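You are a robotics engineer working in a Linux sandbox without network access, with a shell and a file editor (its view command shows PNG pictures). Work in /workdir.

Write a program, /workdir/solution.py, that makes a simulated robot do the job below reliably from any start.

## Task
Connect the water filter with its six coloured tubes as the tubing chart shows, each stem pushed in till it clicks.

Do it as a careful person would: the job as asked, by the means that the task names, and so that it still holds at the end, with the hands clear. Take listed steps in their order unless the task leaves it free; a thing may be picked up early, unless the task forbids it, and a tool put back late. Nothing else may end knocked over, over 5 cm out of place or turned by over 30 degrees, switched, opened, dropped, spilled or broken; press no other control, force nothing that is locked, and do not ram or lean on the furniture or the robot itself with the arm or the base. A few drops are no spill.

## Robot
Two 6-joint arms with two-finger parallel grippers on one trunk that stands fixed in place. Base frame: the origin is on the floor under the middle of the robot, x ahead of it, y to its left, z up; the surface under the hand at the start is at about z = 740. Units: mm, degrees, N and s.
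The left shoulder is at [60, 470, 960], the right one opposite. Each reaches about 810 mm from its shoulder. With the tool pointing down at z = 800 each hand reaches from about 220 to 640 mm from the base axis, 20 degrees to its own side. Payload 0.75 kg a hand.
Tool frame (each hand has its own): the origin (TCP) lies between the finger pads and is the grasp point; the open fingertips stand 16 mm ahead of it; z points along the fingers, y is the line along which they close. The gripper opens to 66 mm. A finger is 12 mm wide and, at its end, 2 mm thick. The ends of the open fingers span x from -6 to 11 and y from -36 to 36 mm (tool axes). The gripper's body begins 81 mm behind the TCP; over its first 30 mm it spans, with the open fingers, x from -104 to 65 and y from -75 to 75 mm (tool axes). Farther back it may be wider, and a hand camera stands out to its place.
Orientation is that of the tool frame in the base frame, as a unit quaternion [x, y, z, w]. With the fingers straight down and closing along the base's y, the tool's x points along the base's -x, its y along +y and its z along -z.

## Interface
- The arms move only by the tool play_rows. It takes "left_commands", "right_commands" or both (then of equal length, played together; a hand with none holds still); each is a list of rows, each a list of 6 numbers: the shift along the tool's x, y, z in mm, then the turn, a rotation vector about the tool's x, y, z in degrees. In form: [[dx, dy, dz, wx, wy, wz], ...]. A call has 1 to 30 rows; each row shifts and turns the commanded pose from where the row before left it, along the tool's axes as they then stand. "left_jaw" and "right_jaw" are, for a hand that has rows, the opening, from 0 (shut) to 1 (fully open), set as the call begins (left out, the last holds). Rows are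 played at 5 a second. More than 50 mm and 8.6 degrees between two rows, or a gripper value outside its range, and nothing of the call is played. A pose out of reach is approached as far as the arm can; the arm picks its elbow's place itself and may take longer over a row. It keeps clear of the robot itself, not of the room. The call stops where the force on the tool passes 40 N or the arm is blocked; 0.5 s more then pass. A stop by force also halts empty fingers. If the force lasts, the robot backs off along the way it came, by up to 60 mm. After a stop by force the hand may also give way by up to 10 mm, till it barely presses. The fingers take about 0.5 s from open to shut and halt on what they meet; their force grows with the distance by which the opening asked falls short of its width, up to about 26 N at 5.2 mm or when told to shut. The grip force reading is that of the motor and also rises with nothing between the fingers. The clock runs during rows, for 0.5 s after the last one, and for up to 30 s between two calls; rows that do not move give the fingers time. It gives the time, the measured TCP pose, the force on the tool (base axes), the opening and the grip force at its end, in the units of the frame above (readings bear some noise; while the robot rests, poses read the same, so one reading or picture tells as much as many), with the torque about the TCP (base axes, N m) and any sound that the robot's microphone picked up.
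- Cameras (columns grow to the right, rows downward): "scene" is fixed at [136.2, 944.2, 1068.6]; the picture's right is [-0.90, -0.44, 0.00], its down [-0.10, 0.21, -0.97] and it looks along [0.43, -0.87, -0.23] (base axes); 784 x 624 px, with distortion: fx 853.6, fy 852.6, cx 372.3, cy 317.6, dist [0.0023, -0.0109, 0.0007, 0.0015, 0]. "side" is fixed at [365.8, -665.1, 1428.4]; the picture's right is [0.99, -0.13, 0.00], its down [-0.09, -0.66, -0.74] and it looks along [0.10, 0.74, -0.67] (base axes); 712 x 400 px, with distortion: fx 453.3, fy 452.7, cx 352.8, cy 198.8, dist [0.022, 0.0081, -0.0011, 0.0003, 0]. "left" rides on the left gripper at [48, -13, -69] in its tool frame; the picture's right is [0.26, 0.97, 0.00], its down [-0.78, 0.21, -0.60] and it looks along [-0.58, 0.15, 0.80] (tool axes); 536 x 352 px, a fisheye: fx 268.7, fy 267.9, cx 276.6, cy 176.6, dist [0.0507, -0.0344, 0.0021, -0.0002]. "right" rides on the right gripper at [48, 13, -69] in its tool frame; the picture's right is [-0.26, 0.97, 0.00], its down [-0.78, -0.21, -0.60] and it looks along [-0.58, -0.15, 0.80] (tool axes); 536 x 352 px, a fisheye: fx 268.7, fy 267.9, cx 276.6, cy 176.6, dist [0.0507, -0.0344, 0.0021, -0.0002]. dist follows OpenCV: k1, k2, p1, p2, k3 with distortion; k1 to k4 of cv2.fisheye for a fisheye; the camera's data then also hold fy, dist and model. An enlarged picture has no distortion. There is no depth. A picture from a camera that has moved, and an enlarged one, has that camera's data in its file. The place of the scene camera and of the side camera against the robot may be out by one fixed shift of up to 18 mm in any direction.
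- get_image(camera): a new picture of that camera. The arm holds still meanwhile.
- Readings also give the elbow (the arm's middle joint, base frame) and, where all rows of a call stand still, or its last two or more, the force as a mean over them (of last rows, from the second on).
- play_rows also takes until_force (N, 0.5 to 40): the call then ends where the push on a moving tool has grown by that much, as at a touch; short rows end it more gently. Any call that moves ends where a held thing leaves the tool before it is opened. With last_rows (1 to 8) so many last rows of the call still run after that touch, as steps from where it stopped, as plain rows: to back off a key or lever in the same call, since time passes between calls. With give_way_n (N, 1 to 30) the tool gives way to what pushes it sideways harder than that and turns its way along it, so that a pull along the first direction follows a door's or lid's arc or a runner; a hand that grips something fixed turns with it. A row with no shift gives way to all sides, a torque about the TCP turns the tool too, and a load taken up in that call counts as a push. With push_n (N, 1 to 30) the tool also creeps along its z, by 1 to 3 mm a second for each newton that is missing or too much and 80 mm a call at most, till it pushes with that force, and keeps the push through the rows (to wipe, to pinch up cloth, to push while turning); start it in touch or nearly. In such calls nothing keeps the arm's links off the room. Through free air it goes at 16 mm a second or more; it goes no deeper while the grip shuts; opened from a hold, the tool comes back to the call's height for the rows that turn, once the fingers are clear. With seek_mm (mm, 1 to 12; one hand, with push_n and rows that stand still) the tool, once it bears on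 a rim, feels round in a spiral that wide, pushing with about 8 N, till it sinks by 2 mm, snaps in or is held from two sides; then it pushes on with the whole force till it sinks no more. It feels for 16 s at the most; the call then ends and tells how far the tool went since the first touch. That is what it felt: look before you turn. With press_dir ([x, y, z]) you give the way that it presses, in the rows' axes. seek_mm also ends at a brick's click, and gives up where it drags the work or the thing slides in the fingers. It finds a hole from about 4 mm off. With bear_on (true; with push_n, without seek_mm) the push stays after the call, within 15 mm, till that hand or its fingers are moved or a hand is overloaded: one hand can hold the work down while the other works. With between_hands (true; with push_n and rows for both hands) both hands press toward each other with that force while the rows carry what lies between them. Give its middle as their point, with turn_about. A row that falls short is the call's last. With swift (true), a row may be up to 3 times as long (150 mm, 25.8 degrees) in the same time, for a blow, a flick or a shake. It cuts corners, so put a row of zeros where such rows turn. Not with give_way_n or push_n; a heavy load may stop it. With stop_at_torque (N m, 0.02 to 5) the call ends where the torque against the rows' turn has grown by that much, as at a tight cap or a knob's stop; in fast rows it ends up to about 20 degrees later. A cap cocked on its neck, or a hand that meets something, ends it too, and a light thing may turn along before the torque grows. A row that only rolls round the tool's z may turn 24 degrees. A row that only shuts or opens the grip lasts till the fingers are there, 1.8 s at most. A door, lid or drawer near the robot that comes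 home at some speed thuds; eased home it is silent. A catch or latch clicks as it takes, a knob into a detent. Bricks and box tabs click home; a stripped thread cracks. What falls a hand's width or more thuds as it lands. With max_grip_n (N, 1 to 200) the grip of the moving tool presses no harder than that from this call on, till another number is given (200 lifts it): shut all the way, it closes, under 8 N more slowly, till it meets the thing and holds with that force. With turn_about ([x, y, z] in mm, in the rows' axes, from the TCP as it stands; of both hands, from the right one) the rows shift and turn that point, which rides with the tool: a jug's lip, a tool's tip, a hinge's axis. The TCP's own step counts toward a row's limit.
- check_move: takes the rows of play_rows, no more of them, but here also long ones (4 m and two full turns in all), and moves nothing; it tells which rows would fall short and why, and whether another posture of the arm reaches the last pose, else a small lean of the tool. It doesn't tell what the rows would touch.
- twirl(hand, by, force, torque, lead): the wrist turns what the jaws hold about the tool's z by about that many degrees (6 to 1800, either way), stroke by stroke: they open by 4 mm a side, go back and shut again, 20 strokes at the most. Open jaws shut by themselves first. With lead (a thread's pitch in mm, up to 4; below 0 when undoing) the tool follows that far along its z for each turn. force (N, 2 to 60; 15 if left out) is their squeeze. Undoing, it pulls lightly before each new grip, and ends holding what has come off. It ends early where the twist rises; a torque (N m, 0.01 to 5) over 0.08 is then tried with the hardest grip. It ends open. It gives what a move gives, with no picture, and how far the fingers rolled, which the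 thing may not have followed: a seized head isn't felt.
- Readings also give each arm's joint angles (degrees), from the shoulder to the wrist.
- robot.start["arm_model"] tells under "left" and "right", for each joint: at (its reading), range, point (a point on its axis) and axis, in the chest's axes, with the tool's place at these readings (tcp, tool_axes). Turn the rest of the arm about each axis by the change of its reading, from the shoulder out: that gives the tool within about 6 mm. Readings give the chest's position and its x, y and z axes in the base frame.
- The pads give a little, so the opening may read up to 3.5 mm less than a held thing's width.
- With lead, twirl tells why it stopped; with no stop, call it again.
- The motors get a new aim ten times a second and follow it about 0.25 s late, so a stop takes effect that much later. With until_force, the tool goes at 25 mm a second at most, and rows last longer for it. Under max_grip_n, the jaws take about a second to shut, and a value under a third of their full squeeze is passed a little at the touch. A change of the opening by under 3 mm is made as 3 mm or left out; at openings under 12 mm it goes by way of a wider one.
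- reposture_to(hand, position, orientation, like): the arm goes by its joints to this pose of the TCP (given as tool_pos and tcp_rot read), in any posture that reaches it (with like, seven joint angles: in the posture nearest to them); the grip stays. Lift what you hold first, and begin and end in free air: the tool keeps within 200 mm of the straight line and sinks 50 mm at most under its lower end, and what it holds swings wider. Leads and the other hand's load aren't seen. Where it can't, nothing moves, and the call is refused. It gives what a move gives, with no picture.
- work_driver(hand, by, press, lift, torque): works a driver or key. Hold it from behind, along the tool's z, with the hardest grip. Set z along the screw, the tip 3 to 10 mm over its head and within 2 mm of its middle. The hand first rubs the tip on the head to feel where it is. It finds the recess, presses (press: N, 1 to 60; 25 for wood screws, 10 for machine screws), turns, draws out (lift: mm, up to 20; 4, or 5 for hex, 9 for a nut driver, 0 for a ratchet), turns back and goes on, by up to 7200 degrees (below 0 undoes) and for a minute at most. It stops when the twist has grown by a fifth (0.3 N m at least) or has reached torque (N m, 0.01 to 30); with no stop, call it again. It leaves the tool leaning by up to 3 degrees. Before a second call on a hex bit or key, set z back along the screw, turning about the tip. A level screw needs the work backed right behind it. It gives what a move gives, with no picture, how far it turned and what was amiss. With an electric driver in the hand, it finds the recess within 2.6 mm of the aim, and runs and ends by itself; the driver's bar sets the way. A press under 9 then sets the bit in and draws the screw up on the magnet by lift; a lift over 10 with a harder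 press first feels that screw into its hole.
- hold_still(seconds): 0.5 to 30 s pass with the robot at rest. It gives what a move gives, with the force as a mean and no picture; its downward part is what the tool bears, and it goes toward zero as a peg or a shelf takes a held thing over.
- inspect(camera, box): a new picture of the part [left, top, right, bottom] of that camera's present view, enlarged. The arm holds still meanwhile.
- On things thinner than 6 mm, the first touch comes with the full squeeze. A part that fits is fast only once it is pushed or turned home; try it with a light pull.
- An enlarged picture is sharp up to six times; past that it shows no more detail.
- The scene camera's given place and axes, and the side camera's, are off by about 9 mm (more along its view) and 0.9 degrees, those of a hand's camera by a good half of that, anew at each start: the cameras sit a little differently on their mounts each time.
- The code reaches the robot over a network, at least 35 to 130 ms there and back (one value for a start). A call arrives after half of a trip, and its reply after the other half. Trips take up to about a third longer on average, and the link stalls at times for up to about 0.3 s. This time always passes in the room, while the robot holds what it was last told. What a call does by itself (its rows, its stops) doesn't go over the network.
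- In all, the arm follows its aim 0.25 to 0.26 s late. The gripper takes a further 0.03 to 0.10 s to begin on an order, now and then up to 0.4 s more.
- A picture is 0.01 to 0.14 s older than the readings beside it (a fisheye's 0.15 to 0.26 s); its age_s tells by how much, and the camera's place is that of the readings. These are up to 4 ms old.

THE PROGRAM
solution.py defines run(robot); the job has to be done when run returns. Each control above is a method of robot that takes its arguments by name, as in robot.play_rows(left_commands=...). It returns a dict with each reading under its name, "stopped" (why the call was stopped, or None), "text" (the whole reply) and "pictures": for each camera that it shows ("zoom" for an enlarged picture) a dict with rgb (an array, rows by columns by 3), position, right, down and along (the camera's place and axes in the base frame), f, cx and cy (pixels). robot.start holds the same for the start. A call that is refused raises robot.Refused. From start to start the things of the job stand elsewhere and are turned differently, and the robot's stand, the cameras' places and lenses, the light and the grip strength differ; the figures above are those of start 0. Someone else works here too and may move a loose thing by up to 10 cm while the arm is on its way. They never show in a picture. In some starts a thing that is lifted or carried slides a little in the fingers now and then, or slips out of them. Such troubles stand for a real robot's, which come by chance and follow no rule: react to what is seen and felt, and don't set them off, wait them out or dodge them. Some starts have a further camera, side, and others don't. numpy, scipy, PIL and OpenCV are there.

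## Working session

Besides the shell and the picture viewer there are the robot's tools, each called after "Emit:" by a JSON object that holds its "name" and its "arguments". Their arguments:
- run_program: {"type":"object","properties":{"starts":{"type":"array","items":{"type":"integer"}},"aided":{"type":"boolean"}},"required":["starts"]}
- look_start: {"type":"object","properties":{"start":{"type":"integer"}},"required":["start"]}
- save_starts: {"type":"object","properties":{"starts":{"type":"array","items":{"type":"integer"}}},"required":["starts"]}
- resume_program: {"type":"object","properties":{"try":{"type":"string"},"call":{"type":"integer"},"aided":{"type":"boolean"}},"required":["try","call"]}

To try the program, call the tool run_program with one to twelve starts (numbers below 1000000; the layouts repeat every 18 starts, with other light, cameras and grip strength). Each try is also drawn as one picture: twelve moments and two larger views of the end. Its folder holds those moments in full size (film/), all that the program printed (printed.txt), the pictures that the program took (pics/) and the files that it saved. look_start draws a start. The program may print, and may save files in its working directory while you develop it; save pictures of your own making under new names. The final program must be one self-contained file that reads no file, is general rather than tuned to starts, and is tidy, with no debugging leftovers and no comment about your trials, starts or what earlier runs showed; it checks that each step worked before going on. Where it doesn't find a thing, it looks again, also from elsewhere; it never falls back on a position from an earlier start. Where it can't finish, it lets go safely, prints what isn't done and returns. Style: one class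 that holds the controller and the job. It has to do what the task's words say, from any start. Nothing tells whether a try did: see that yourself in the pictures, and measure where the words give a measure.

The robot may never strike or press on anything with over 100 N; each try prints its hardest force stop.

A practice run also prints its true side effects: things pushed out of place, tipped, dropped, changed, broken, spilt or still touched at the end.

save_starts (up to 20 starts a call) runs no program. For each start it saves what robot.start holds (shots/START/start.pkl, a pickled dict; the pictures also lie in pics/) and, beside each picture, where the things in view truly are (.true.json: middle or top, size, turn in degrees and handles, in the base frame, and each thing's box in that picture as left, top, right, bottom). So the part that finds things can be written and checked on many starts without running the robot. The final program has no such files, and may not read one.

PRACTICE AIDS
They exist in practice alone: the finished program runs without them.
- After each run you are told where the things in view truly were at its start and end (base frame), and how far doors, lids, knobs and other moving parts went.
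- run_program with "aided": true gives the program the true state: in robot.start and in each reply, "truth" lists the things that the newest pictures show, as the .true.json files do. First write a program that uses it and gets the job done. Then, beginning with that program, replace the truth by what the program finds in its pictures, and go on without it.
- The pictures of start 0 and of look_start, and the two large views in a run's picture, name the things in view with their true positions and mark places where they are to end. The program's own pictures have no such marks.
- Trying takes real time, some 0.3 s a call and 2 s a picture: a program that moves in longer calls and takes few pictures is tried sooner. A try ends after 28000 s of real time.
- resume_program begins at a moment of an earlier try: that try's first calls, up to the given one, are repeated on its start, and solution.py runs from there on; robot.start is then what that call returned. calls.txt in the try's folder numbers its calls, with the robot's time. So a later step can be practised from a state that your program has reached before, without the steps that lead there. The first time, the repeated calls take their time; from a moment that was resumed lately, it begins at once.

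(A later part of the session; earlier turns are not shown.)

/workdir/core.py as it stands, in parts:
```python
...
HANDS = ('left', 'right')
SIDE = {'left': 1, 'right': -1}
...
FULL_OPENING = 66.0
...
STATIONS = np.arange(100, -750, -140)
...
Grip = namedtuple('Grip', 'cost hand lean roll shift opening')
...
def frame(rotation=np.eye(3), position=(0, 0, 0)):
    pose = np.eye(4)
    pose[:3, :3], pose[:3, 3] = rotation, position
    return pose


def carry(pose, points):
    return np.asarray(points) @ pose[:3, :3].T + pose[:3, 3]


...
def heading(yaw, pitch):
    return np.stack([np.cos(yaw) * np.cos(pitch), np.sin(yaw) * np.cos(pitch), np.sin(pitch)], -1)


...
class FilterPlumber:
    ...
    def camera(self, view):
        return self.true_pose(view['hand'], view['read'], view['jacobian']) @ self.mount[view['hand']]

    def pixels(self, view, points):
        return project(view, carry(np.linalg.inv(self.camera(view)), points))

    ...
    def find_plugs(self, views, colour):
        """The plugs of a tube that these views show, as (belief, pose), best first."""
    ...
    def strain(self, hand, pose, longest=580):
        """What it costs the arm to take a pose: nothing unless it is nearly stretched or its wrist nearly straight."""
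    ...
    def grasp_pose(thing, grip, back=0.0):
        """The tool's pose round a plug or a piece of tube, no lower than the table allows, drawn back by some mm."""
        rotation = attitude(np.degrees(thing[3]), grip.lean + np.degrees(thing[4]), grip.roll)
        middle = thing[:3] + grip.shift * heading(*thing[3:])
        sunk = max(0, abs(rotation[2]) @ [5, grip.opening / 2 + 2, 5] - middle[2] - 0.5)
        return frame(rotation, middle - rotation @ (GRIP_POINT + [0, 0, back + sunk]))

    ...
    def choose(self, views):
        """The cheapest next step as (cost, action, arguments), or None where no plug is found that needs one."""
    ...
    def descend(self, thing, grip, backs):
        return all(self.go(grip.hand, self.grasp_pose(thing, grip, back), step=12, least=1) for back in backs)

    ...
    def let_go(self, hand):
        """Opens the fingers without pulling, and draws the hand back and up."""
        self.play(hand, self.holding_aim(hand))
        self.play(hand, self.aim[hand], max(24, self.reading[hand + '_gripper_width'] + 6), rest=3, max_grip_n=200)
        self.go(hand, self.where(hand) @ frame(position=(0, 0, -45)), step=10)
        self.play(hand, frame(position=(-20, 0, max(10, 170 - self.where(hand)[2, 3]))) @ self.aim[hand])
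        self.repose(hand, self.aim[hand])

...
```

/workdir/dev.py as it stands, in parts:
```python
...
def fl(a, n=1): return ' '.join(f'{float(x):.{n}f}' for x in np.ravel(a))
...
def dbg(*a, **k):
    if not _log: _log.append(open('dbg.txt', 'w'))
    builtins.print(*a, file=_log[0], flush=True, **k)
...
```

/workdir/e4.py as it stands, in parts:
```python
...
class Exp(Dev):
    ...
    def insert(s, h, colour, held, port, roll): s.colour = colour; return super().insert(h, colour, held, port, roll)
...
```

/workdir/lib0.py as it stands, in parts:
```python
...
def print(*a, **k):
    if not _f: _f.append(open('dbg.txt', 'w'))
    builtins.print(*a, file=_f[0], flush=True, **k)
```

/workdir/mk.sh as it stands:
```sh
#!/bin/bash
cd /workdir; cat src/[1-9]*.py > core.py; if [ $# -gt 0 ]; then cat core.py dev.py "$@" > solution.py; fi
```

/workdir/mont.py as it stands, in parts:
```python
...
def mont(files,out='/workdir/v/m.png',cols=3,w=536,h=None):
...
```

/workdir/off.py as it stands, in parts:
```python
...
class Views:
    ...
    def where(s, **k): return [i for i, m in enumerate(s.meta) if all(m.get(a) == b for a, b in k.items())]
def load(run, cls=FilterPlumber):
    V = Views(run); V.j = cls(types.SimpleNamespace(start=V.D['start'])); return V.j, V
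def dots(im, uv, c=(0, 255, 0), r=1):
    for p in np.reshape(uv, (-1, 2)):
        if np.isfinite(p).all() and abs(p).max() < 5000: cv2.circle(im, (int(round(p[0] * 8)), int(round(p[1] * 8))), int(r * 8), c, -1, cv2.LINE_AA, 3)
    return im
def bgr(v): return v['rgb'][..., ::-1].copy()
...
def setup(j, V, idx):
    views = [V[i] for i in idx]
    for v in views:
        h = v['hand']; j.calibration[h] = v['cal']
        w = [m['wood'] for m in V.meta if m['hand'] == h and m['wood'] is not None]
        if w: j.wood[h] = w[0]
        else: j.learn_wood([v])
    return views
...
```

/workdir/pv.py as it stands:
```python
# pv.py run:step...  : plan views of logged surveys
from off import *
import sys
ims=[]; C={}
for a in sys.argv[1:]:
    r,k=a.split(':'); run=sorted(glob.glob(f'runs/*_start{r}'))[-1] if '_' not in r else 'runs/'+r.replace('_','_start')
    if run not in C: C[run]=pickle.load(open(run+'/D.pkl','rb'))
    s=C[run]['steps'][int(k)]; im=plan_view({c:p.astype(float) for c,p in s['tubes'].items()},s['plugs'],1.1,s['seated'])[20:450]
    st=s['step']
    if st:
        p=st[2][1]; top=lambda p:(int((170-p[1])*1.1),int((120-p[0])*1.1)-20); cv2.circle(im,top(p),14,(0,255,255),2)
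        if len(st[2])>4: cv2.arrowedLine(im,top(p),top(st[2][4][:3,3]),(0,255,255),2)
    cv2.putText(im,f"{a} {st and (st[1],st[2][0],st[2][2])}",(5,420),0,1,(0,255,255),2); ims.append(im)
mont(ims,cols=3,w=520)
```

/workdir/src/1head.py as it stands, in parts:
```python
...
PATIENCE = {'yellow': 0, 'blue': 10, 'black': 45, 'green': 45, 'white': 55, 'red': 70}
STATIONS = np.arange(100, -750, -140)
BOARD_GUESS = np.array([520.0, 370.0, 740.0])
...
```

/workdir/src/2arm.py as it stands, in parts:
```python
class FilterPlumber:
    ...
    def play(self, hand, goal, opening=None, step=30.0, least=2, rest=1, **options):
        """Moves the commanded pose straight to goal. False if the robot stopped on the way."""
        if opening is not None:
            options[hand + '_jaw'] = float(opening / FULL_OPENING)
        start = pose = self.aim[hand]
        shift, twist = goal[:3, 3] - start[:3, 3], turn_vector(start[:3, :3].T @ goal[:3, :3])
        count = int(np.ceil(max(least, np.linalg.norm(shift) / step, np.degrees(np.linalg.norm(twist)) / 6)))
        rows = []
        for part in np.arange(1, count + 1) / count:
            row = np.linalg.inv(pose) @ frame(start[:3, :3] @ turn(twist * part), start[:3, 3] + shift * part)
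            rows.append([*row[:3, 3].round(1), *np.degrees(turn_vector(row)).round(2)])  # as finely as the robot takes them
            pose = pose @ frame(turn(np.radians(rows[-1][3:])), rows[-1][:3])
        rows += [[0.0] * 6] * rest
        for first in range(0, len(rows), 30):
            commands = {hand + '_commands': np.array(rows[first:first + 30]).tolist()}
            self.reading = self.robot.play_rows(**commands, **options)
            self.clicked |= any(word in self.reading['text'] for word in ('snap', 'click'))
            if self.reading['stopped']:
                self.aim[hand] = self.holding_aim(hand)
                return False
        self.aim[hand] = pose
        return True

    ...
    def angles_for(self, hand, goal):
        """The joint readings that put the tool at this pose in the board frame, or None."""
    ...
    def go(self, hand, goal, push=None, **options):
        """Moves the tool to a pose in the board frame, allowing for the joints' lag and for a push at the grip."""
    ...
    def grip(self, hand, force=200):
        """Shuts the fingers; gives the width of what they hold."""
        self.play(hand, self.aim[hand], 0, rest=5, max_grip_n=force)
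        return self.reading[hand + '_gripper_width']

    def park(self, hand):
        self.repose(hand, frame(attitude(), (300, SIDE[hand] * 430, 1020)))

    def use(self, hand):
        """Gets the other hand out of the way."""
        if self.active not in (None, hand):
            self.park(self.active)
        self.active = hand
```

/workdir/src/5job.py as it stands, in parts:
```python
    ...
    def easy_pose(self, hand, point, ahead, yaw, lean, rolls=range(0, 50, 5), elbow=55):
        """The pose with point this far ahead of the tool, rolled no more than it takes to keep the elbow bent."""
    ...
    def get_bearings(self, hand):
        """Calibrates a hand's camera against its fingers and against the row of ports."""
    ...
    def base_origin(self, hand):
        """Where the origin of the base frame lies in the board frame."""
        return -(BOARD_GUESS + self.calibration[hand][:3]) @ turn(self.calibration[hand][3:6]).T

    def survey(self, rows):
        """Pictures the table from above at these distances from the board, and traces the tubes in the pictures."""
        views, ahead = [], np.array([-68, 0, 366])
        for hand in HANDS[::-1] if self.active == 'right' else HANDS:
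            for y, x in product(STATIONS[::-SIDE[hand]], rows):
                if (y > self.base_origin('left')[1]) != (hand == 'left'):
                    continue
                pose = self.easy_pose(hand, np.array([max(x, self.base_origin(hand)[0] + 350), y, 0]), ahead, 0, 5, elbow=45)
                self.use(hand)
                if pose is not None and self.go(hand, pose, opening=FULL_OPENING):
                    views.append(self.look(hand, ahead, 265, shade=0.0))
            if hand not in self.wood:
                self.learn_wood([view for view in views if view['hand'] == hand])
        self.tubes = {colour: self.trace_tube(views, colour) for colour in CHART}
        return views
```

```bash
cd /workdir; cp -r src src_ctx5; python3 - <<'E'
import re
def sub(f,a,b):
    t=open(f).read(); assert a in t,(f,a); open(f,'w').write(t.replace(a,b,1))
sub('src/2arm.py',"float(opening / FULL_OPENING)","float(min(1.0, opening / FULL_OPENING))")
sub('src/5job.py','''    def survey(self, rows):
        """Pictures the table from above at these distances from the board, and traces the tubes in the pictures."""
        views, ahead = [], np.array([-68, 0, 366])
        for hand in HANDS[::-1] if self.active == 'right' else HANDS:
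            for y, x in product(STATIONS[::-SIDE[hand]], rows):
                if (y > self.base_origin('left')[1]) != (hand == 'left'):
                    continue
                pose = self.easy_pose(hand, np.array([max(x, self.base_origin(hand)[0] + 350), y, 0]), ahead, 0, 5, elbow=45)
''','''    def survey(self, rows):
        """Pictures the table from above, in rows of (x, lean), and traces the tubes in the pictures."""
        views, ahead = [], np.array([-68, 0, 366])
        for hand in HANDS[::-1] if self.active == 'right' else HANDS:
            for y, (x, lean) in product(STATIONS[::-SIDE[hand]], rows):
                if (y > self.base_origin('left')[1]) != (hand == 'left'):
                    continue
                pose = self.easy_pose(hand, np.array([x, y, 0]), ahead, 0, lean, elbow=45)
''')
E
cat > e9.py <<'E'
class Exp(Dev):
    def snap(s, tag):
        s.robot.get_image(camera='scene'); dbg('   snap', tag, s.robot.n, [(x['name'][:7], fl(x['centre'], 0)) for x in s.robot.truth or [] if x['name'].startswith(s.col)])
    def reloc(s, colour, views, y):
        s.col = colour
        plugs = [p for _, p in s.find_plugs(views, colour)[:2]]
        cloud = s.tubes[colour]; mid = np.mean(plugs, 0)[:3]
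        far = np.linalg.norm((cloud - mid)[:, :2], axis=1); apex = np.median(cloud[far > np.sort(far)[-10] - 6], 0); apex[2] = 3
        L = np.linalg.norm((mid - apex)[:2]); yaw = np.arctan2(*(mid - apex)[1::-1])
        dbg('RELOC', colour, fl(apex), 'L', fl(L), 'yaw', fl(np.degrees(yaw)), 'to', y)
        best = None
        for hand in HANDS:
            for lean in (5, 15, 25):
                g = Grip(0, hand, lean, 0, 0, 28)
                a = np.r_[apex, yaw - SIDE[hand] * np.pi / 2, 0]; b = np.r_[-70 - L, y, 3, -SIDE[hand] * np.pi / 2, 0]
                pa, pb = s.grasp_pose(a, g), s.grasp_pose(b, g)
                def arc(p, yaw): return [frame(position=L * (1 - np.cos(t)) * heading(yaw, 0.) + [0, 0, L * np.sin(t)]) @ p for t in np.radians([15, 30, 50, 70])]
                up, down = arc(pa, yaw), arc(pb, 0.)
                path = up + [frame(position=(0, 0, 60)) @ up[-1], frame(position=(0, 0, 60)) @ down[-1]] + down[::-1] + [frame(position=(0, 0, 2)) @ pb]
                c = max(s.strain(hand, p) for p in [pa] + path) + 0.1 * lean
                if c < np.inf and all(s.angles_for(hand, p) is not None for p in [pa] + path) and (best is None or c < best[0]): best = c, g, a, path
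        if best is None: dbg('  none'); return
        c, g, a, path = best; hand = g.hand; dbg('  ', g, c); s.use(hand)
        if s.go(hand, s.grasp_pose(a, g, 140), opening=g.opening) and s.descend(a, g, (60, 20, 10, 0)) and s.grip(hand, 12) > 3:
            for k, p in enumerate(path):
                s.go(hand, p, step=15)
                if k in (1, 3, 4, 5, 7, 8, 10): s.snap(k)
        s.let_go(hand); s.snap('end')
    def work(s):
        for hand in HANDS: s.park(hand)
        for hand in HANDS: s.get_bearings(hand)
        for colour, y in (('red', 160), ('green', -130), ('blue', -280), (None, 0)):
            views = s.survey([(-105, 5), (-190, -12)]); s.choose(views)
            if colour: s.reloc(colour, views, y)
        s.park(s.active)
E
./mk.sh e9.py
```

```text
(no output)
```

Emit:
{"name": "run_program", "arguments": {"starts": [3,6,10], "aided": true}}

```text
start 3: the program ran to its end; ended at 341 s after 252 calls; force stops 0; side effects: none; picture: runs/026_start3/film.png
truly, at the start (base frame, mm): red tube middle [404.0, 309.0, 754.0]; red stem plug middle [503.0, 295.0, 747.0], turned -115.0 degrees; red stem plug middle [475.0, 234.0, 747.0], turned -115.0 degrees; white tube middle [339.0, 310.0, 744.0]; white stem plug middle [412.0, 384.0, 747.0], turned -64.0 degrees; white stem plug middle [442.0, 323.0, 747.0], turned -64.0 degrees; green tube middle [393.0, 19.0, 744.0]; green stem plug middle [496.0, 23.0, 747.0], turned -107.0 degrees; green stem plug middle [478.0, -38.0, 747.0], turned -105.0 degrees; blue tube middle [342.0, 117.0, 746.0]; blue stem plug middle [425.0, 186.0, 750.0], turned 141.0 degrees; blue stem plug middle [447.0, 151.0, 747.0], turned 100.0 degrees; black tube middle [355.0, -134.0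, 744.0]; black stem plug middle [458.0, -120.0, 747.0], turned -101.0 degrees; black stem plug middle [445.0, -187.0, 747.0], turned -101.0 degrees; yellow tube middle [435.0, -349.0, 752.0]
truly, at the end (base frame, mm): red tube middle [407.0, 539.0, 745.0]; red stem plug middle [503.0, 578.0, 751.0], turned -86.0 degrees; red stem plug middle [502.0, 497.0, 748.0], turned -89.0 degrees; white tube middle [338.0, 311.0, 744.0]; white stem plug middle [412.0, 384.0, 747.0], turned -64.0 degrees; white stem plug middle [438.0, 326.0, 747.0], turned -61.0 degrees; green tube middle [409.0, 243.0, 744.0]; green stem plug middle [507.0, 274.0, 747.0], turned -93.0 degrees; green stem plug middle [506.0, 211.0, 747.0], turned -88.0 degrees; blue tube middle [395.0, 80.0, 746.0]; blue stem plug middle [505.0, 26.0, 748.0], turned 83.0 degrees; blue stem plug middle [511.0, 119.0, 747.0], turned 90.0 degrees; black tube middle [355.0, -134.0, 744.0]; black stem plug middle [458.0, -120.0, 747.0], turned -101.0 degrees; black stem plug middle [445.0, -187.0, 747.0], turned -101.0 degrees; yellow tube middle [435.0, -349.0, 752.0]
seated 0 steps 4

start 6: the program ran to its end; ended at 278 s after 202 calls; force stops 0; side effects: none; picture: runs/026_start6/film.png
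truly, at the start (base frame, mm): red tube middle [304.0, 160.0, 744.0]; red stem plug middle [398.0, 205.0, 747.0], turned -84.0 degrees; red stem plug middle [406.0, 137.0, 747.0], turned -84.0 degrees; white tube middle [273.0, 341.0, 744.0]; white stem plug middle [357.0, 402.0, 747.0], turned -73.0 degrees; white stem plug middle [376.0, 337.0, 747.0], turned -73.0 degrees; green tube middle [362.0, -37.0, 747.0]; green stem plug middle [467.0, -45.0, 748.0], turned -114.0 degrees; green stem plug middle [435.0, -113.0, 748.0], turned -118.0 degrees; blue tube middle [392.0, 13.0, 744.0]; blue stem plug middle [458.0, 120.0, 747.0], turned -49.0 degrees; blue stem plug middle [517.0, 23.0, 747.0], turned -69.0 degrees; black tube middle [394.0, -191.0, 744.0]; black stem plug middle [477.0, -129.0, 747.0], turned -72.0 degrees; black stem plug middle [498.0, -194.0, 747.0], turned -72.0 degrees; yellow tube middle [422.0, -344.0, 752.0]
truly, at the end (base frame, mm): red tube middle [304.0, 161.0, 744.0]; red stem plug middle [399.0, 205.0, 747.0], turned -85.0 degrees; red stem plug middle [405.0, 137.0, 747.0], turned -85.0 degrees; white tube middle [273.0, 341.0, 744.0]; white stem plug middle [357.0, 402.0, 747.0], turned -73.0 degrees; white stem plug middle [376.0, 337.0, 747.0], turned -73.0 degrees; green tube middle [530.0, 11.0, 744.0]; green stem plug middle [509.0, -85.0, 747.0], turned 153.0 degrees; green stem plug middle [495.0, -78.0, 747.0], turned 173.0 degrees; blue tube middle [391.0, 80.0, 744.0]; blue stem plug middle [509.0, 98.0, 747.0], turned -101.0 degrees; blue stem plug middle [492.0, 7.0, 749.0], turned -110.0 degrees; black tube middle [394.0, -191.0, 744.0]; black stem plug middle [477.0, -129.0, 747.0], turned -72.0 degrees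; black stem plug middle [498.0, -194.0, 747.0], turned -72.0 degrees; yellow tube middle [422.0, -344.0, 752.0]
seated 0 steps 4

start 10: the program did not end by itself; ended at 220 s after 155 calls; force stops 0; side effects: none; picture: runs/026_start10/film.png
truly, at the start (base frame, mm): red tube middle [262.0, 223.0, 744.0]; red stem plug middle [361.0, 255.0, 747.0], turned -91.0 degrees; red stem plug middle [359.0, 187.0, 747.0], turned -91.0 degrees; white tube middle [307.0, 391.0, 744.0]; white stem plug middle [404.0, 427.0, 747.0], turned -89.0 degrees; white stem plug middle [406.0, 359.0, 747.0], turned -89.0 degrees; green tube middle [252.0, -12.0, 744.0]; green stem plug middle [338.0, 46.0, 747.0], turned -75.0 degrees; green stem plug middle [355.0, -20.0, 747.0], turned -75.0 degrees; blue tube middle [307.0, 33.0, 745.0]; blue stem plug middle [422.0, 65.0, 747.0], turned -91.0 degrees; blue stem plug middle [419.0, -3.0, 747.0], turned -90.0 degrees; black tube middle [322.0, -202.0, 744.0]; black stem plug middle [403.0, -137.0, 747.0], turned -70.0 degrees; black stem plug middle [426.0, -201.0, 747.0], turned -70.0 degrees; yellow tube middle [320.0, -354.0, 752.0]
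truly, at the end (base frame, mm): red tube middle [262.0, 223.0, 744.0]; red stem plug middle [361.0, 255.0, 747.0], turned -91.0 degrees; red stem plug middle [359.0, 187.0, 747.0], turned -91.0 degrees; white tube middle [307.0, 391.0, 744.0]; white stem plug middle [404.0, 427.0, 747.0], turned -89.0 degrees; white stem plug middle [406.0, 359.0, 747.0], turned -89.0 degrees; green tube middle [252.0, -12.0, 744.0]; green stem plug middle [338.0, 46.0, 747.0], turned -75.0 degrees; green stem plug middle [355.0, -20.0, 747.0], turned -75.0 degrees; blue tube middle [307.0, 33.0, 745.0]; blue stem plug middle [422.0, 65.0, 747.0], turned -91.0 degrees; blue stem plug middle [419.0, -3.0, 747.0], turned -90.0 degrees; black tube middle [322.0, -202.0, 744.0]; black stem plug middle [403.0, -137.0, 747.0], turned -70.0 degrees; black stem plug middle [426.0, -201.0, 747.0], turned -70.0 degrees; yellow tube middle [320.0, -354.0, 752.0]
```

```bash
cd /workdir; for r in 3 6 10; do echo == $r; cut -c1-170 runs/026_start$r/dbg.txt; tail -5 runs/026_start$r/printed.txt; done; tail -3 runs/026_start10/calls.txt | cut -c1-300; ls runs/026_start3/pics | grep scene; cat mont.py; python3 pv.py 3:0 3:1 3:2 3:3 6:0 6:1 6:2 6:3
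```

```text
== 3
fingers left 0.78 -10.6 -1.8 5.1
cal left 30 0.13 0.51 567.0 372.3 738.4 | -0.1 -0.0 -0.2 0.3 -0.0 -0.4 0.6 | 3.7 0.7 -0.5 0.1 -0.2 -0.1
fingers right 0.82 -1.1 -0.6 -1.4
cal right 30 0.51 1.59 563.2 374.4 737.3 | 0.2 0.0 -0.4 -0.0 0.2 1.8 -0.6 | 4.8 -1.4 -1.7 -0.5 -0.6 1.6
STEP 0 views 22-35 call 72 t 75 cpu 9 seated []
CONNECT yellow port 10 cost -17 at -86 -668 7 4 -1 grip 3 right 13 0 -5 26
RELOC red -220.8 -36.6 3.0 L 146.7 yaw -26.7 to 160
   Grip(cost=0, hand='left', lean=5, roll=0, shift=0, opening=28) 0.5
  grip 7.5 call 78
   snap 1 81 [('red tub', '407 308 798'), ('red ste', '497 306 750'), ('red ste', '461 229 751')]
   snap 3 84 [('red tub', '452 286 843'), ('red ste', '500 310 758'), ('red ste', '476 220 758')]
   snap 4 86 [('red tub', '440 295 897'), ('red ste', '470 331 806'), ('red ste', '435 254 797')]
   snap 5 88 [('red tub', '443 535 907'), ('red ste', '443 577 816'), ('red ste', '451 494 807')]
   snap 7 91 [('red tub', '438 537 822'), ('red ste', '499 574 754'), ('red ste', '508 510 754')]
   snap 8 93 [('red tub', '418 537 797'), ('red ste', '499 576 750'), ('red ste', '500 507 750')]
   snap 10 96 [('red tub', '408 535 752'), ('red ste', '504 577 749'), ('red ste', '501 501 747')]
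   snap end 102 [('red tub', '407 539 745'), ('red ste', '503 578 751'), ('red ste', '502 497 748')]
STEP 1 views 36-49 call 131 t 164 cpu 9 seated []
CONNECT yellow port 10 cost -15 at -85 -668 5 5 -2 grip 5 right 13 0 -5 26
RELOC green -241.8 -335.6 3.0 L 155.0 yaw -14.9 to -130
   Grip(cost=0, hand='left', lean=25, roll=0, shift=0, opening=28) 7.382577723213791
  grip 5.4 call 138
   snap 1 141 [('green t', '403 17 788'), ('green s', '498 25 750'), ('green s', '481 -41 750')]
   snap 3 144 [('green t', '460 3 833'), ('green s', '528 21 757'), ('green s', '509 -50 757')]
   snap 4 146 [('green t', '441 9 883'), ('green s', '472 32 787'), ('green s', '456 -27 788')]
   snap 5 148 [('green t', '444 241 882'), ('green s', '444 267 783'), ('green s', '444 206 785')]
   snap 7 151 [('green t', '443 244 813'), ('green s', '520 273 753'), ('green s', '520 213 754')]
   snap 8 153 [('green t', '419 243 785'), ('green s', '510 273 749'), ('green s', '509 212 749')]
   snap 10 156 [('green t', '409 243 744'), ('green s', '506 274 747'), ('green s', '506 212 747')]
   snap end 162 [('green t', '409 243 744'), ('green s', '507 274 747'), ('green s', '506 211 747')]
STEP 2 views 50-63 call 191 t 248 cpu 9 seated []
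CONNECT yellow port 10 cost -16 at -86 -668 5 4 -1 grip 4 right 13 0 -5 26
RELOC blue -304.4 -288.4 3.0 L 182.0 yaw 27.0 to -280
   Grip(cost=0, hand='left', lean=5, roll=0, shift=0, opening=28) 5.213911862136973
  grip 5.4 call 198
   snap 1 201 [('blue tu', '350 120 796'), ('blue st', '421 182 749'), ('blue st', '445 148 750')]
   snap 3 204 [('blue tu', '406 149 844'), ('blue st', '442 185 755'), ('blue st', '467 171 756')]
   snap 4 206 [('blue tu', '390 134 895'), ('blue st', '424 92 785'), ('blue st', '402 181 782')]
   snap 5 208 [('blue tu', '432 85 891'), ('blue st', '424 48 780'), ('blue st', '420 121 776')]
   snap 7 211 [('blue tu', '436 80 844'), ('blue st', '444 37 758'), ('blue st', '443 119 758')]
   snap 8 213 [('blue tu', '408 80 794'), ('blue st', '508 27 748'), ('blue st', '514 119 748')]
   snap 10 216 [('blue tu', '395 80 746'), ('blue st', '505 26 749'), ('blue st', '510 119 748')]
   snap end 222 [('blue tu', '395 80 746'), ('blue st', '505 26 748'), ('blue st', '511 119 747')]
STEP 3 views 64-77 call 251 t 329 cpu 8 seated []
CONNECT yellow port 10 cost -17 at -86 -669 7 5 -1 grip 3 right 13 0 -5 26
seated 0 steps 4
== 6
fingers left 0.77 -5.0 -1.8 6.5
cal left 30 0.21 0.39 571.2 383.5 742.6 | 0.1 0.0 -1.1 -0.1 -0.3 -3.7 1.0 | 3.6 1.3 -0.4 0.8 -0.1 3.7
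fingers right 0.81 4.1 5.5 -11.3
cal right 30 0.22 0.72 591.5 359.2 737.7 | -0.0 0.0 1.1 0.2 0.4 -2.9 -2.7 | 2.9 -0.2 0.0 0.3 0.3 -1.3
STEP 0 views 22-35 call 72 t 78 cpu 9 seated []
CONNECT yellow port 10 cost -18 at -123 -645 10 4 -0 grip 2 right 18 -10 -2 26
RELOC red -328.9 -222.8 3.0 L 153.7 yaw 7.9 to 160
   Grip(cost=0, hand='left', lean=5, roll=0, shift=0, opening=28) 0.5
  grip 0.0 call 78
   snap end 84 [('red tub', '304 161 744'), ('red ste', '399 205 747'), ('red ste', '405 137 747')]
STEP 1 views 36-49 call 113 t 140 cpu 9 seated []
CONNECT yellow port 10 cost -18 at -124 -644 10 3 -2 grip 2 right 18 -10 -2 26
RELOC green -266.9 -381.2 3.0 L 152.3 yaw -24.9 to -130
  none
STEP 2 views 50-63 call 142 t 181 cpu 9 seated []
CONNECT yellow port 10 cost -18 at -124 -645 10 4 -1 grip 2 right 18 -10 -2 26
RELOC blue -244.8 -403.5 3.0 L 183.4 yaw 33.1 to -280
   Grip(cost=0, hand='left', lean=25, roll=0, shift=0, opening=28) 4.032278446876068
  grip 5.5 call 148
   snap 1 151 [('blue tu', '397 18 790'), ('blue st', '458 116 748'), ('blue st', '516 22 748')]
   snap 3 154 [('blue tu', '454 54 843'), ('blue st', '488 134 756'), ('blue st', '539 37 755')]
   snap 4 156 [('blue tu', '428 38 891'), ('blue st', '432 61 776'), ('blue st', '437 22 780')]
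   snap 5 158 [('blue tu', '435 89 894'), ('blue st', '434 110 777'), ('blue st', '435 49 784')]
   snap 7 161 [('blue tu', '369 92 815'), ('blue st', '430 111 749'), ('blue st', '426 49 750')]
   snap 8 163 [('blue tu', '397 85 784'), ('blue st', '507 99 748'), ('blue st', '487 36 749')]
   snap 10 166 [('blue tu', '393 81 746'), ('blue st', '508 98 748'), ('blue st', '498 11 749')]
   snap end 172 [('blue tu', '391 80 744'), ('blue st', '509 98 747'), ('blue st', '492 7 749')]
STEP 3 views 64-77 call 201 t 265 cpu 9 seated []
CONNECT yellow port 10 cost -18 at -123 -645 9 3 -1 grip 2 right 18 -10 -2 26
seated 0 steps 4
== 10
fingers left 0.60 -13.4 7.7 0.2
cal left 26 0.16 0.30 467.7 362.1 740.4 | -0.1 0.0 0.8 -0.1 0.2 3.1 -0.0 | 3.0 0.2 -0.8 0.1 -0.1 0.5
fingers right 0.65 -4.2 -5.0 1.7
cal right 27 0.23 0.80 460.8 374.0 740.9 | 0.2 0.0 -0.6 -0.3 0.2 2.0 0.3 | 3.0 -0.6 -2.1 -0.2 -0.0 0.8
STEP 0 views 22-35 call 72 t 76 cpu 17 seated []
CONNECT yellow port 10 cost -17 at -132 -658 9 7 0 grip 3 right 18 -10 -2 26
RELOC red -272.4 -147.5 3.0 L 153.9 yaw -0.1 to 160
   Grip(cost=0, hand='left', lean=5, roll=0, shift=0, opening=28) 6.068167125735174
  grip 0.0 call 78
   snap end 84 [('red tub', '262 223 744'), ('red ste', '361 255 747'), ('red ste', '359 187 747')]
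STEP 1 views 36-49 call 113 t 148 cpu 15 seated []
CONNECT yellow port 10 cost -17 at -133 -657 10 7 1 grip 3 right 18 -10 -2 26
RELOC green -281.8 -400.3 3.0 L 155.7 yaw 15.6 to -130
   Grip(cost=0, hand='left', lean=5, roll=0, shift=0, opening=28) 3.6901604622166957
  grip 0.0 call 120
   snap end 126 [('green t', '252 -12 744'), ('green s', '338 46 747'), ('green s', '355 -20 747')]
153 218.3 s inspect
154 219.9 s play_rows
155 220.0 s inspect
000_scene.json
000_scene.png
096_scene.json
096_scene.png
099_scene.json
099_scene.png
101_scene.json
101_scene.png
103_scene.json
103_scene.png
106_scene.json
106_scene.png
108_scene.json
108_scene.png
111_scene.json
111_scene.png
118_scene.json
118_scene.png
162_scene.json
162_scene.png
165_scene.json
165_scene.png
167_scene.json
167_scene.png
169_scene.json
169_scene.png
172_scene.json
172_scene.png
174_scene.json
174_scene.png
177_scene.json
177_scene.png
183_scene.json
183_scene.png
226_scene.json
226_scene.png
229_scene.json
229_scene.png
231_scene.json
231_scene.png
233_scene.json
233_scene.png
236_scene.json
236_scene.png
238_scene.json
238_scene.png
241_scene.json
241_scene.png
247_scene.json
247_scene.png
import sys,cv2,numpy as np,os
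def mont(files,out='/workdir/v/m.png',cols=3,w=536,h=None):
    ims=[]
    for f in files:
        im=cv2.imread(f) if isinstance(f,str) else f
        s=w/im.shape[1]; im=cv2.resize(im,None,fx=s,fy=s,interpolation=cv2.INTER_AREA if s<1 else cv2.INTER_CUBIC)
        if isinstance(f,str): cv2.putText(im,os.path.basename(f)[:-4],(5,15),0,0.5,(0,255,255),1)
        ims.append(im)
    rows=[]
    for i in range(0,len(ims),cols):
        r=ims[i:i+cols]; H=max(a.shape[0] for a in r)
        row=np.zeros((H,w*cols,3),np.uint8)
        for j,a in enumerate(r): row[:a.shape[0],j*w:j*w+min(w,a.shape[1])]=a[:,:w]
        rows.append(row)
    cv2.imwrite(out,np.vstack(rows))
if __name__=='__main__':
    mont(sys.argv[3:],cols=int(sys.argv[1]),w=int(sys.argv[2]))
```

View /workdir/v/m.png

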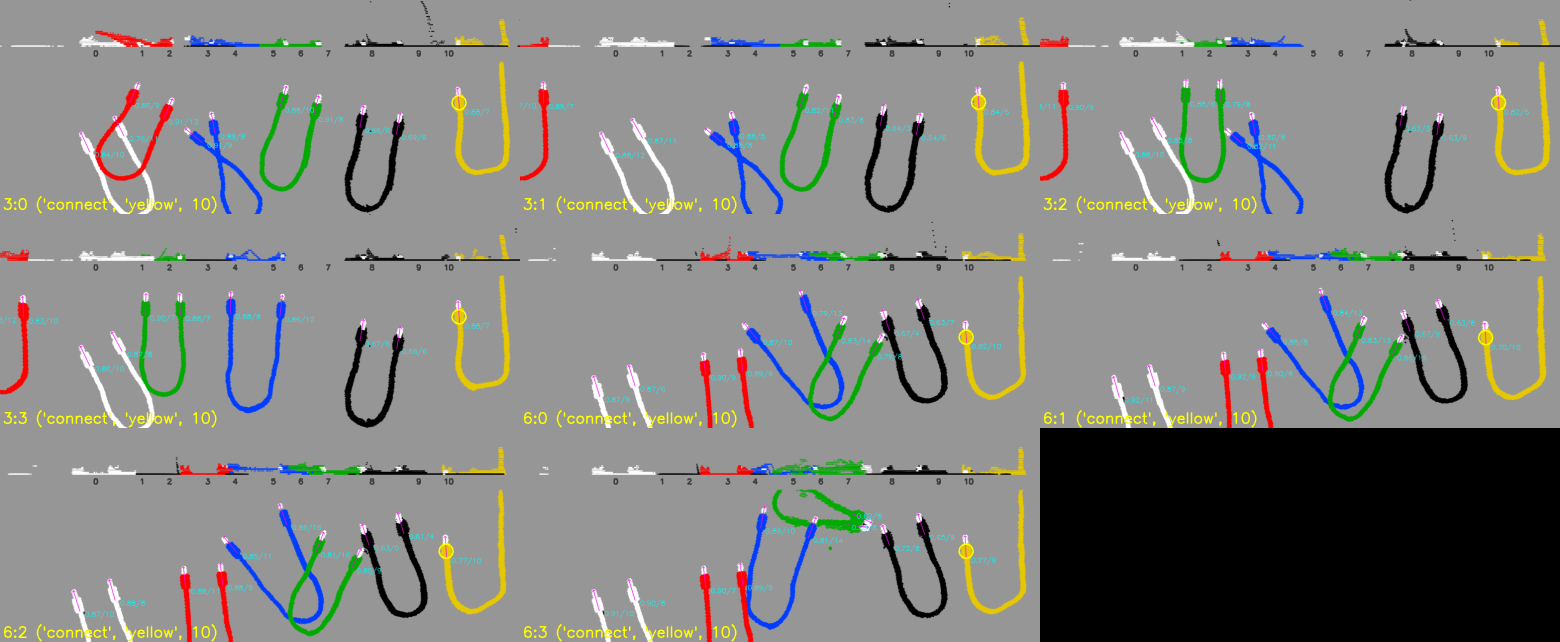

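```bash
cd /workdir; ls runs/026_start10; cat runs/026_start10/printed.txt; free -m; cat /sys/fs/cgroup/memory.max /sys/fs/cgroup/memory.events 2>/dev/null; dmesg 2>/dev/null | tail -3; python3 - <<'E'
from off import *
j,V=load('runs/026_start6'); s=V.D['steps'][0]; views=setup(j,V,s['views']); print(views[0]['rgb'].shape, views[0]['f'])
ims=[]
for v in views[2:10]:
    im=bgr(v)
    for x in range(-400,1,100): dots(im,j.pixels(v,np.array([[x,y,0.] for y in range(-800,250,10)])),(0,255,255),1.5)
    ims.append(im); print(fl(j.camera(v)[:3,3],0))
mont(ims,cols=4,w=390)
E
```

```text
calls.txt
dbg.txt
film
film.png
pics
printed.txt
solution.py
               total        used        free      shared  buff/cache   available
Mem:            3984         343        3512          13         351        3641
Swap:              0           0           0
(536, 536, 3) 427.1
-260 -581 432
-212 -581 457
-262 -720 435
-213 -722 459
-253 -262 413
-207 -220 429
-251 -196 417
-208 -157 440
```

View /workdir/v/m.png

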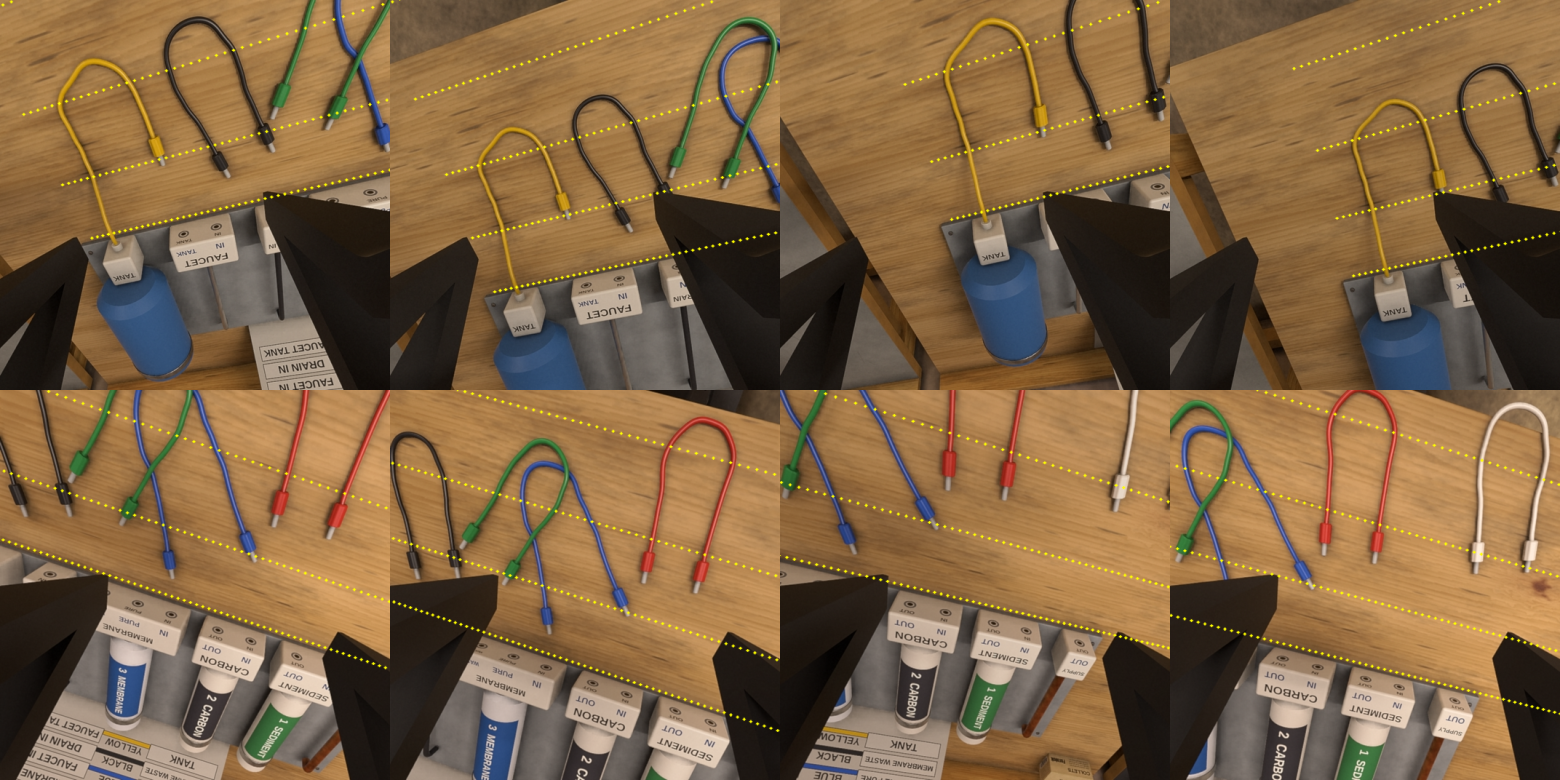

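```bash
cd /workdir; python3 - <<'E'
from off import *
for run,ns in (('026_start6',(78,148)),('026_start3',(78,138,198))):
    j,V=load('runs/'+run); s=V.D['steps'][0]; views=setup(j,V,s['views'])
    for n in ns:
        for k in range(n-5,n+1):
            name,a,r=V.D['calls'][k-1]; j.reading=r; w=j.where('left')
            print(run[-2:],k,name[:4],fl(carry(w,[0,0,16]),1),'| read',fl(r['left_tool_pos'],0),'F',fl(r['left_force'],0),r['left_gripper_width'],r['stopped'],fl(r['left_joint angles'],0))
E
python3 - <<'E'
import sys; sys.path.insert(0,'/workdir')
from mont import mont; import glob,cv2
f=sorted(glob.glob('/workdir/runs/026_start6/pics/*scene.png'))[1:2]+sorted(glob.glob('/workdir/runs/026_start3/pics/*scene.png'))[1:6]
mont(f,cols=3,w=520)
E
```

```text
t6 73 play -335.0 -208.4 135.9 | read 232 160 894 F -4 8 1 27.9 None 58 5 0 117 5 53 -19
t6 74 play -328.2 -221.0 60.9 | read 241 149 819 F 2 -2 5 27.9 None 59 16 0 120 5 39 -20
t6 75 play -328.8 -223.1 20.9 | read 241 147 779 F 2 -3 5 27.9 None 59 22 0 120 6 32 -20
t6 76 play -328.5 -223.2 10.6 | read 242 148 769 F 2 -2 5 27.9 None 59 24 0 121 6 30 -20
t6 77 play -328.2 -223.1 6.7 | read 242 148 765 F 1 -2 5 27.9 None 59 24 0 121 6 29 -20
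t6 78 play -328.7 -222.0 4.9 | read 242 149 763 F 3 -3 6 0.0 None 59 24 0 121 6 29 -20
t6 143 play -279.4 -350.0 124.1 | read 290 26 882 F -4 10 2 27.6 None 63 21 0 101 -3 35 16
t6 144 play -257.0 -384.3 57.2 | read 314 -7 815 F -7 11 4 27.6 None 63 34 0 94 -4 27 17
t6 145 play -248.4 -397.2 20.0 | read 323 -19 778 F -6 10 4 27.6 None 62 40 0 90 -4 25 17
t6 146 play -243.9 -401.2 11.4 | read 328 -23 769 F -6 13 3 27.6 None 62 42 0 88 -5 25 18
t6 147 play -243.5 -403.9 1.6 | read 328 -26 760 F -6 12 6 27.6 None 62 44 0 87 -5 24 18
t6 148 play -243.2 -405.2 1.7 | read 328 -27 760 F -2 5 4 5.5 None 62 44 0 86 -5 24 18
t3 73 play -213.6 -26.5 148.3 | read 353 341 904 F 4 0 4 27.9 None 21 -0 0 122 6 57 -99
t3 74 play -220.6 -31.9 55.6 | read 347 336 811 F 3 -0 5 27.9 None 22 13 0 127 8 41 -100
t3 75 play -221.8 -34.9 17.6 | read 346 333 773 F 3 -1 6 27.9 None 22 19 0 128 9 33 -102
t3 76 play -220.5 -36.1 9.0 | read 347 332 765 F 4 0 5 27.9 None 23 20 0 128 9 31 -102
t3 77 play -220.1 -38.1 1.9 | read 348 330 758 F 3 -1 10 27.9 None 23 22 0 128 10 29 -102
t3 78 play -224.1 -36.0 0.8 | read 344 332 757 F -9 6 19 7.5 None 23 22 0 129 10 29 -102
t3 133 play -225.4 -278.7 127.5 | read 344 94 884 F -9 9 1 27.9 None 44 21 0 100 28 49 -77
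t3 134 play -236.0 -311.0 55.5 | read 334 62 812 F -7 10 4 27.9 None 48 32 0 98 33 40 -80
t3 135 play -241.0 -327.8 18.9 | read 329 45 775 F -6 8 5 27.9 None 50 37 0 96 35 36 -81
t3 136 play -241.1 -332.1 10.7 | read 329 40 767 F -6 9 4 27.9 None 50 39 0 95 35 36 -81
t3 137 play -242.0 -335.9 3.1 | read 328 37 760 F -6 11 7 28.2 None 50 40 0 94 37 35 -83
t3 138 play -242.1 -338.0 2.9 | read 328 35 759 F -2 5 8 5.4 None 51 40 0 94 37 35 -82
t3 193 play -309.9 -276.2 138.7 | read 258 90 895 F -6 10 1 27.9 None 62 17 0 100 0 58 -0
t3 194 play -307.3 -284.6 59.3 | read 261 81 815 F 2 -4 5 27.9 None 62 26 0 103 0 45 -1
t3 195 play -306.2 -287.0 19.6 | read 263 79 776 F 2 -3 4 27.9 None 63 31 0 103 0 40 -0
t3 196 play -305.8 -288.0 10.1 | read 263 78 766 F -5 8 4 27.9 None 63 33 0 103 0 39 -0
t3 197 play -305.2 -288.8 1.1 | read 264 77 757 F -6 12 10 27.9 None 63 34 0 103 0 38 -1
t3 198 play -307.9 -291.6 1.4 | read 261 74 758 F -7 9 8 5.4 None 63 34 0 102 1 38 -1
```

View /workdir/v/m.png

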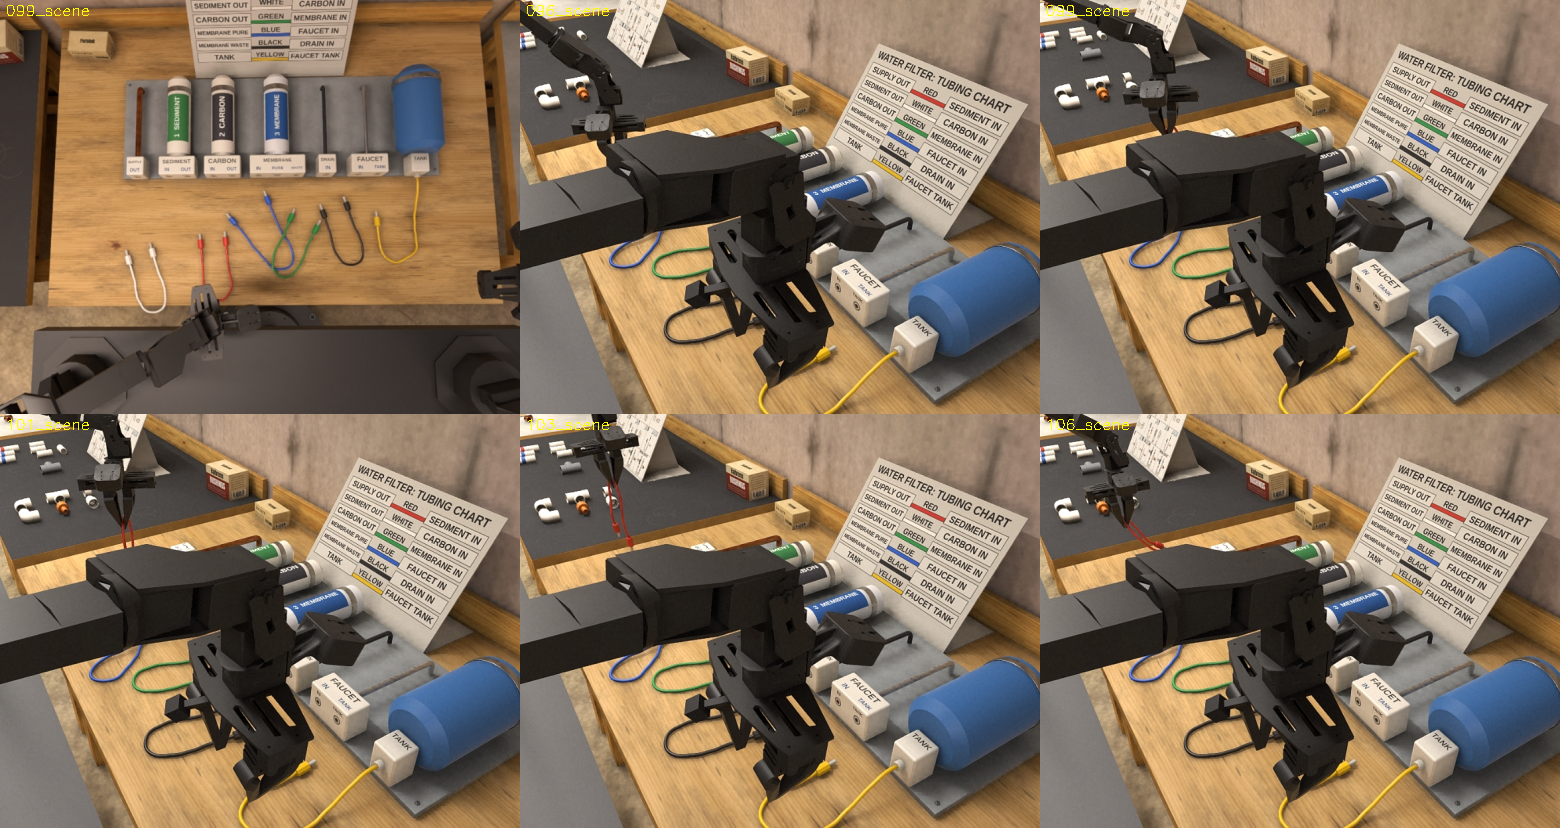

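```bash
cd /workdir; cat > ed.py <<'E'
def sub(f,a,b):
    f='src/'+f if not f.startswith(('src/','dev','e')) else f
    t=open(f).read(); assert t.count(a)==1,(f,t.count(a),a); open(f,'w').write(t.replace(a,b,1))
def cut(f,a,b,new):
    f='src/'+f if not f.startswith(('src/','dev','e')) else f
    t=open(f).read(); i=t.index(a); k=t.index(b,i) if b else len(t); open(f,'w').write(t[:i]+new+t[k:])
E
python3 - <<'E'
from ed import *
sub('1head.py','STATIONS = np.arange(100, -750, -140)','STATIONS = np.arange(150, -700, -140)')
E
cat > e9.py <<'E'
class Exp(Dev):
    def trace_tube(s, views, colour): return np.zeros((0, 3))
    def work(s):
        for hand in HANDS: s.park(hand)
        for hand in HANDS: s.get_bearings(hand)
        for row in ((-105, 5), (-215, -12)):
            views = s.survey([row]); s.steps.append(dict(views=[v['i'] for v in views])); dbg('row', len(views))
        s.park(s.active)
E
./mk.sh e9.py
```

```text
(no output)
```

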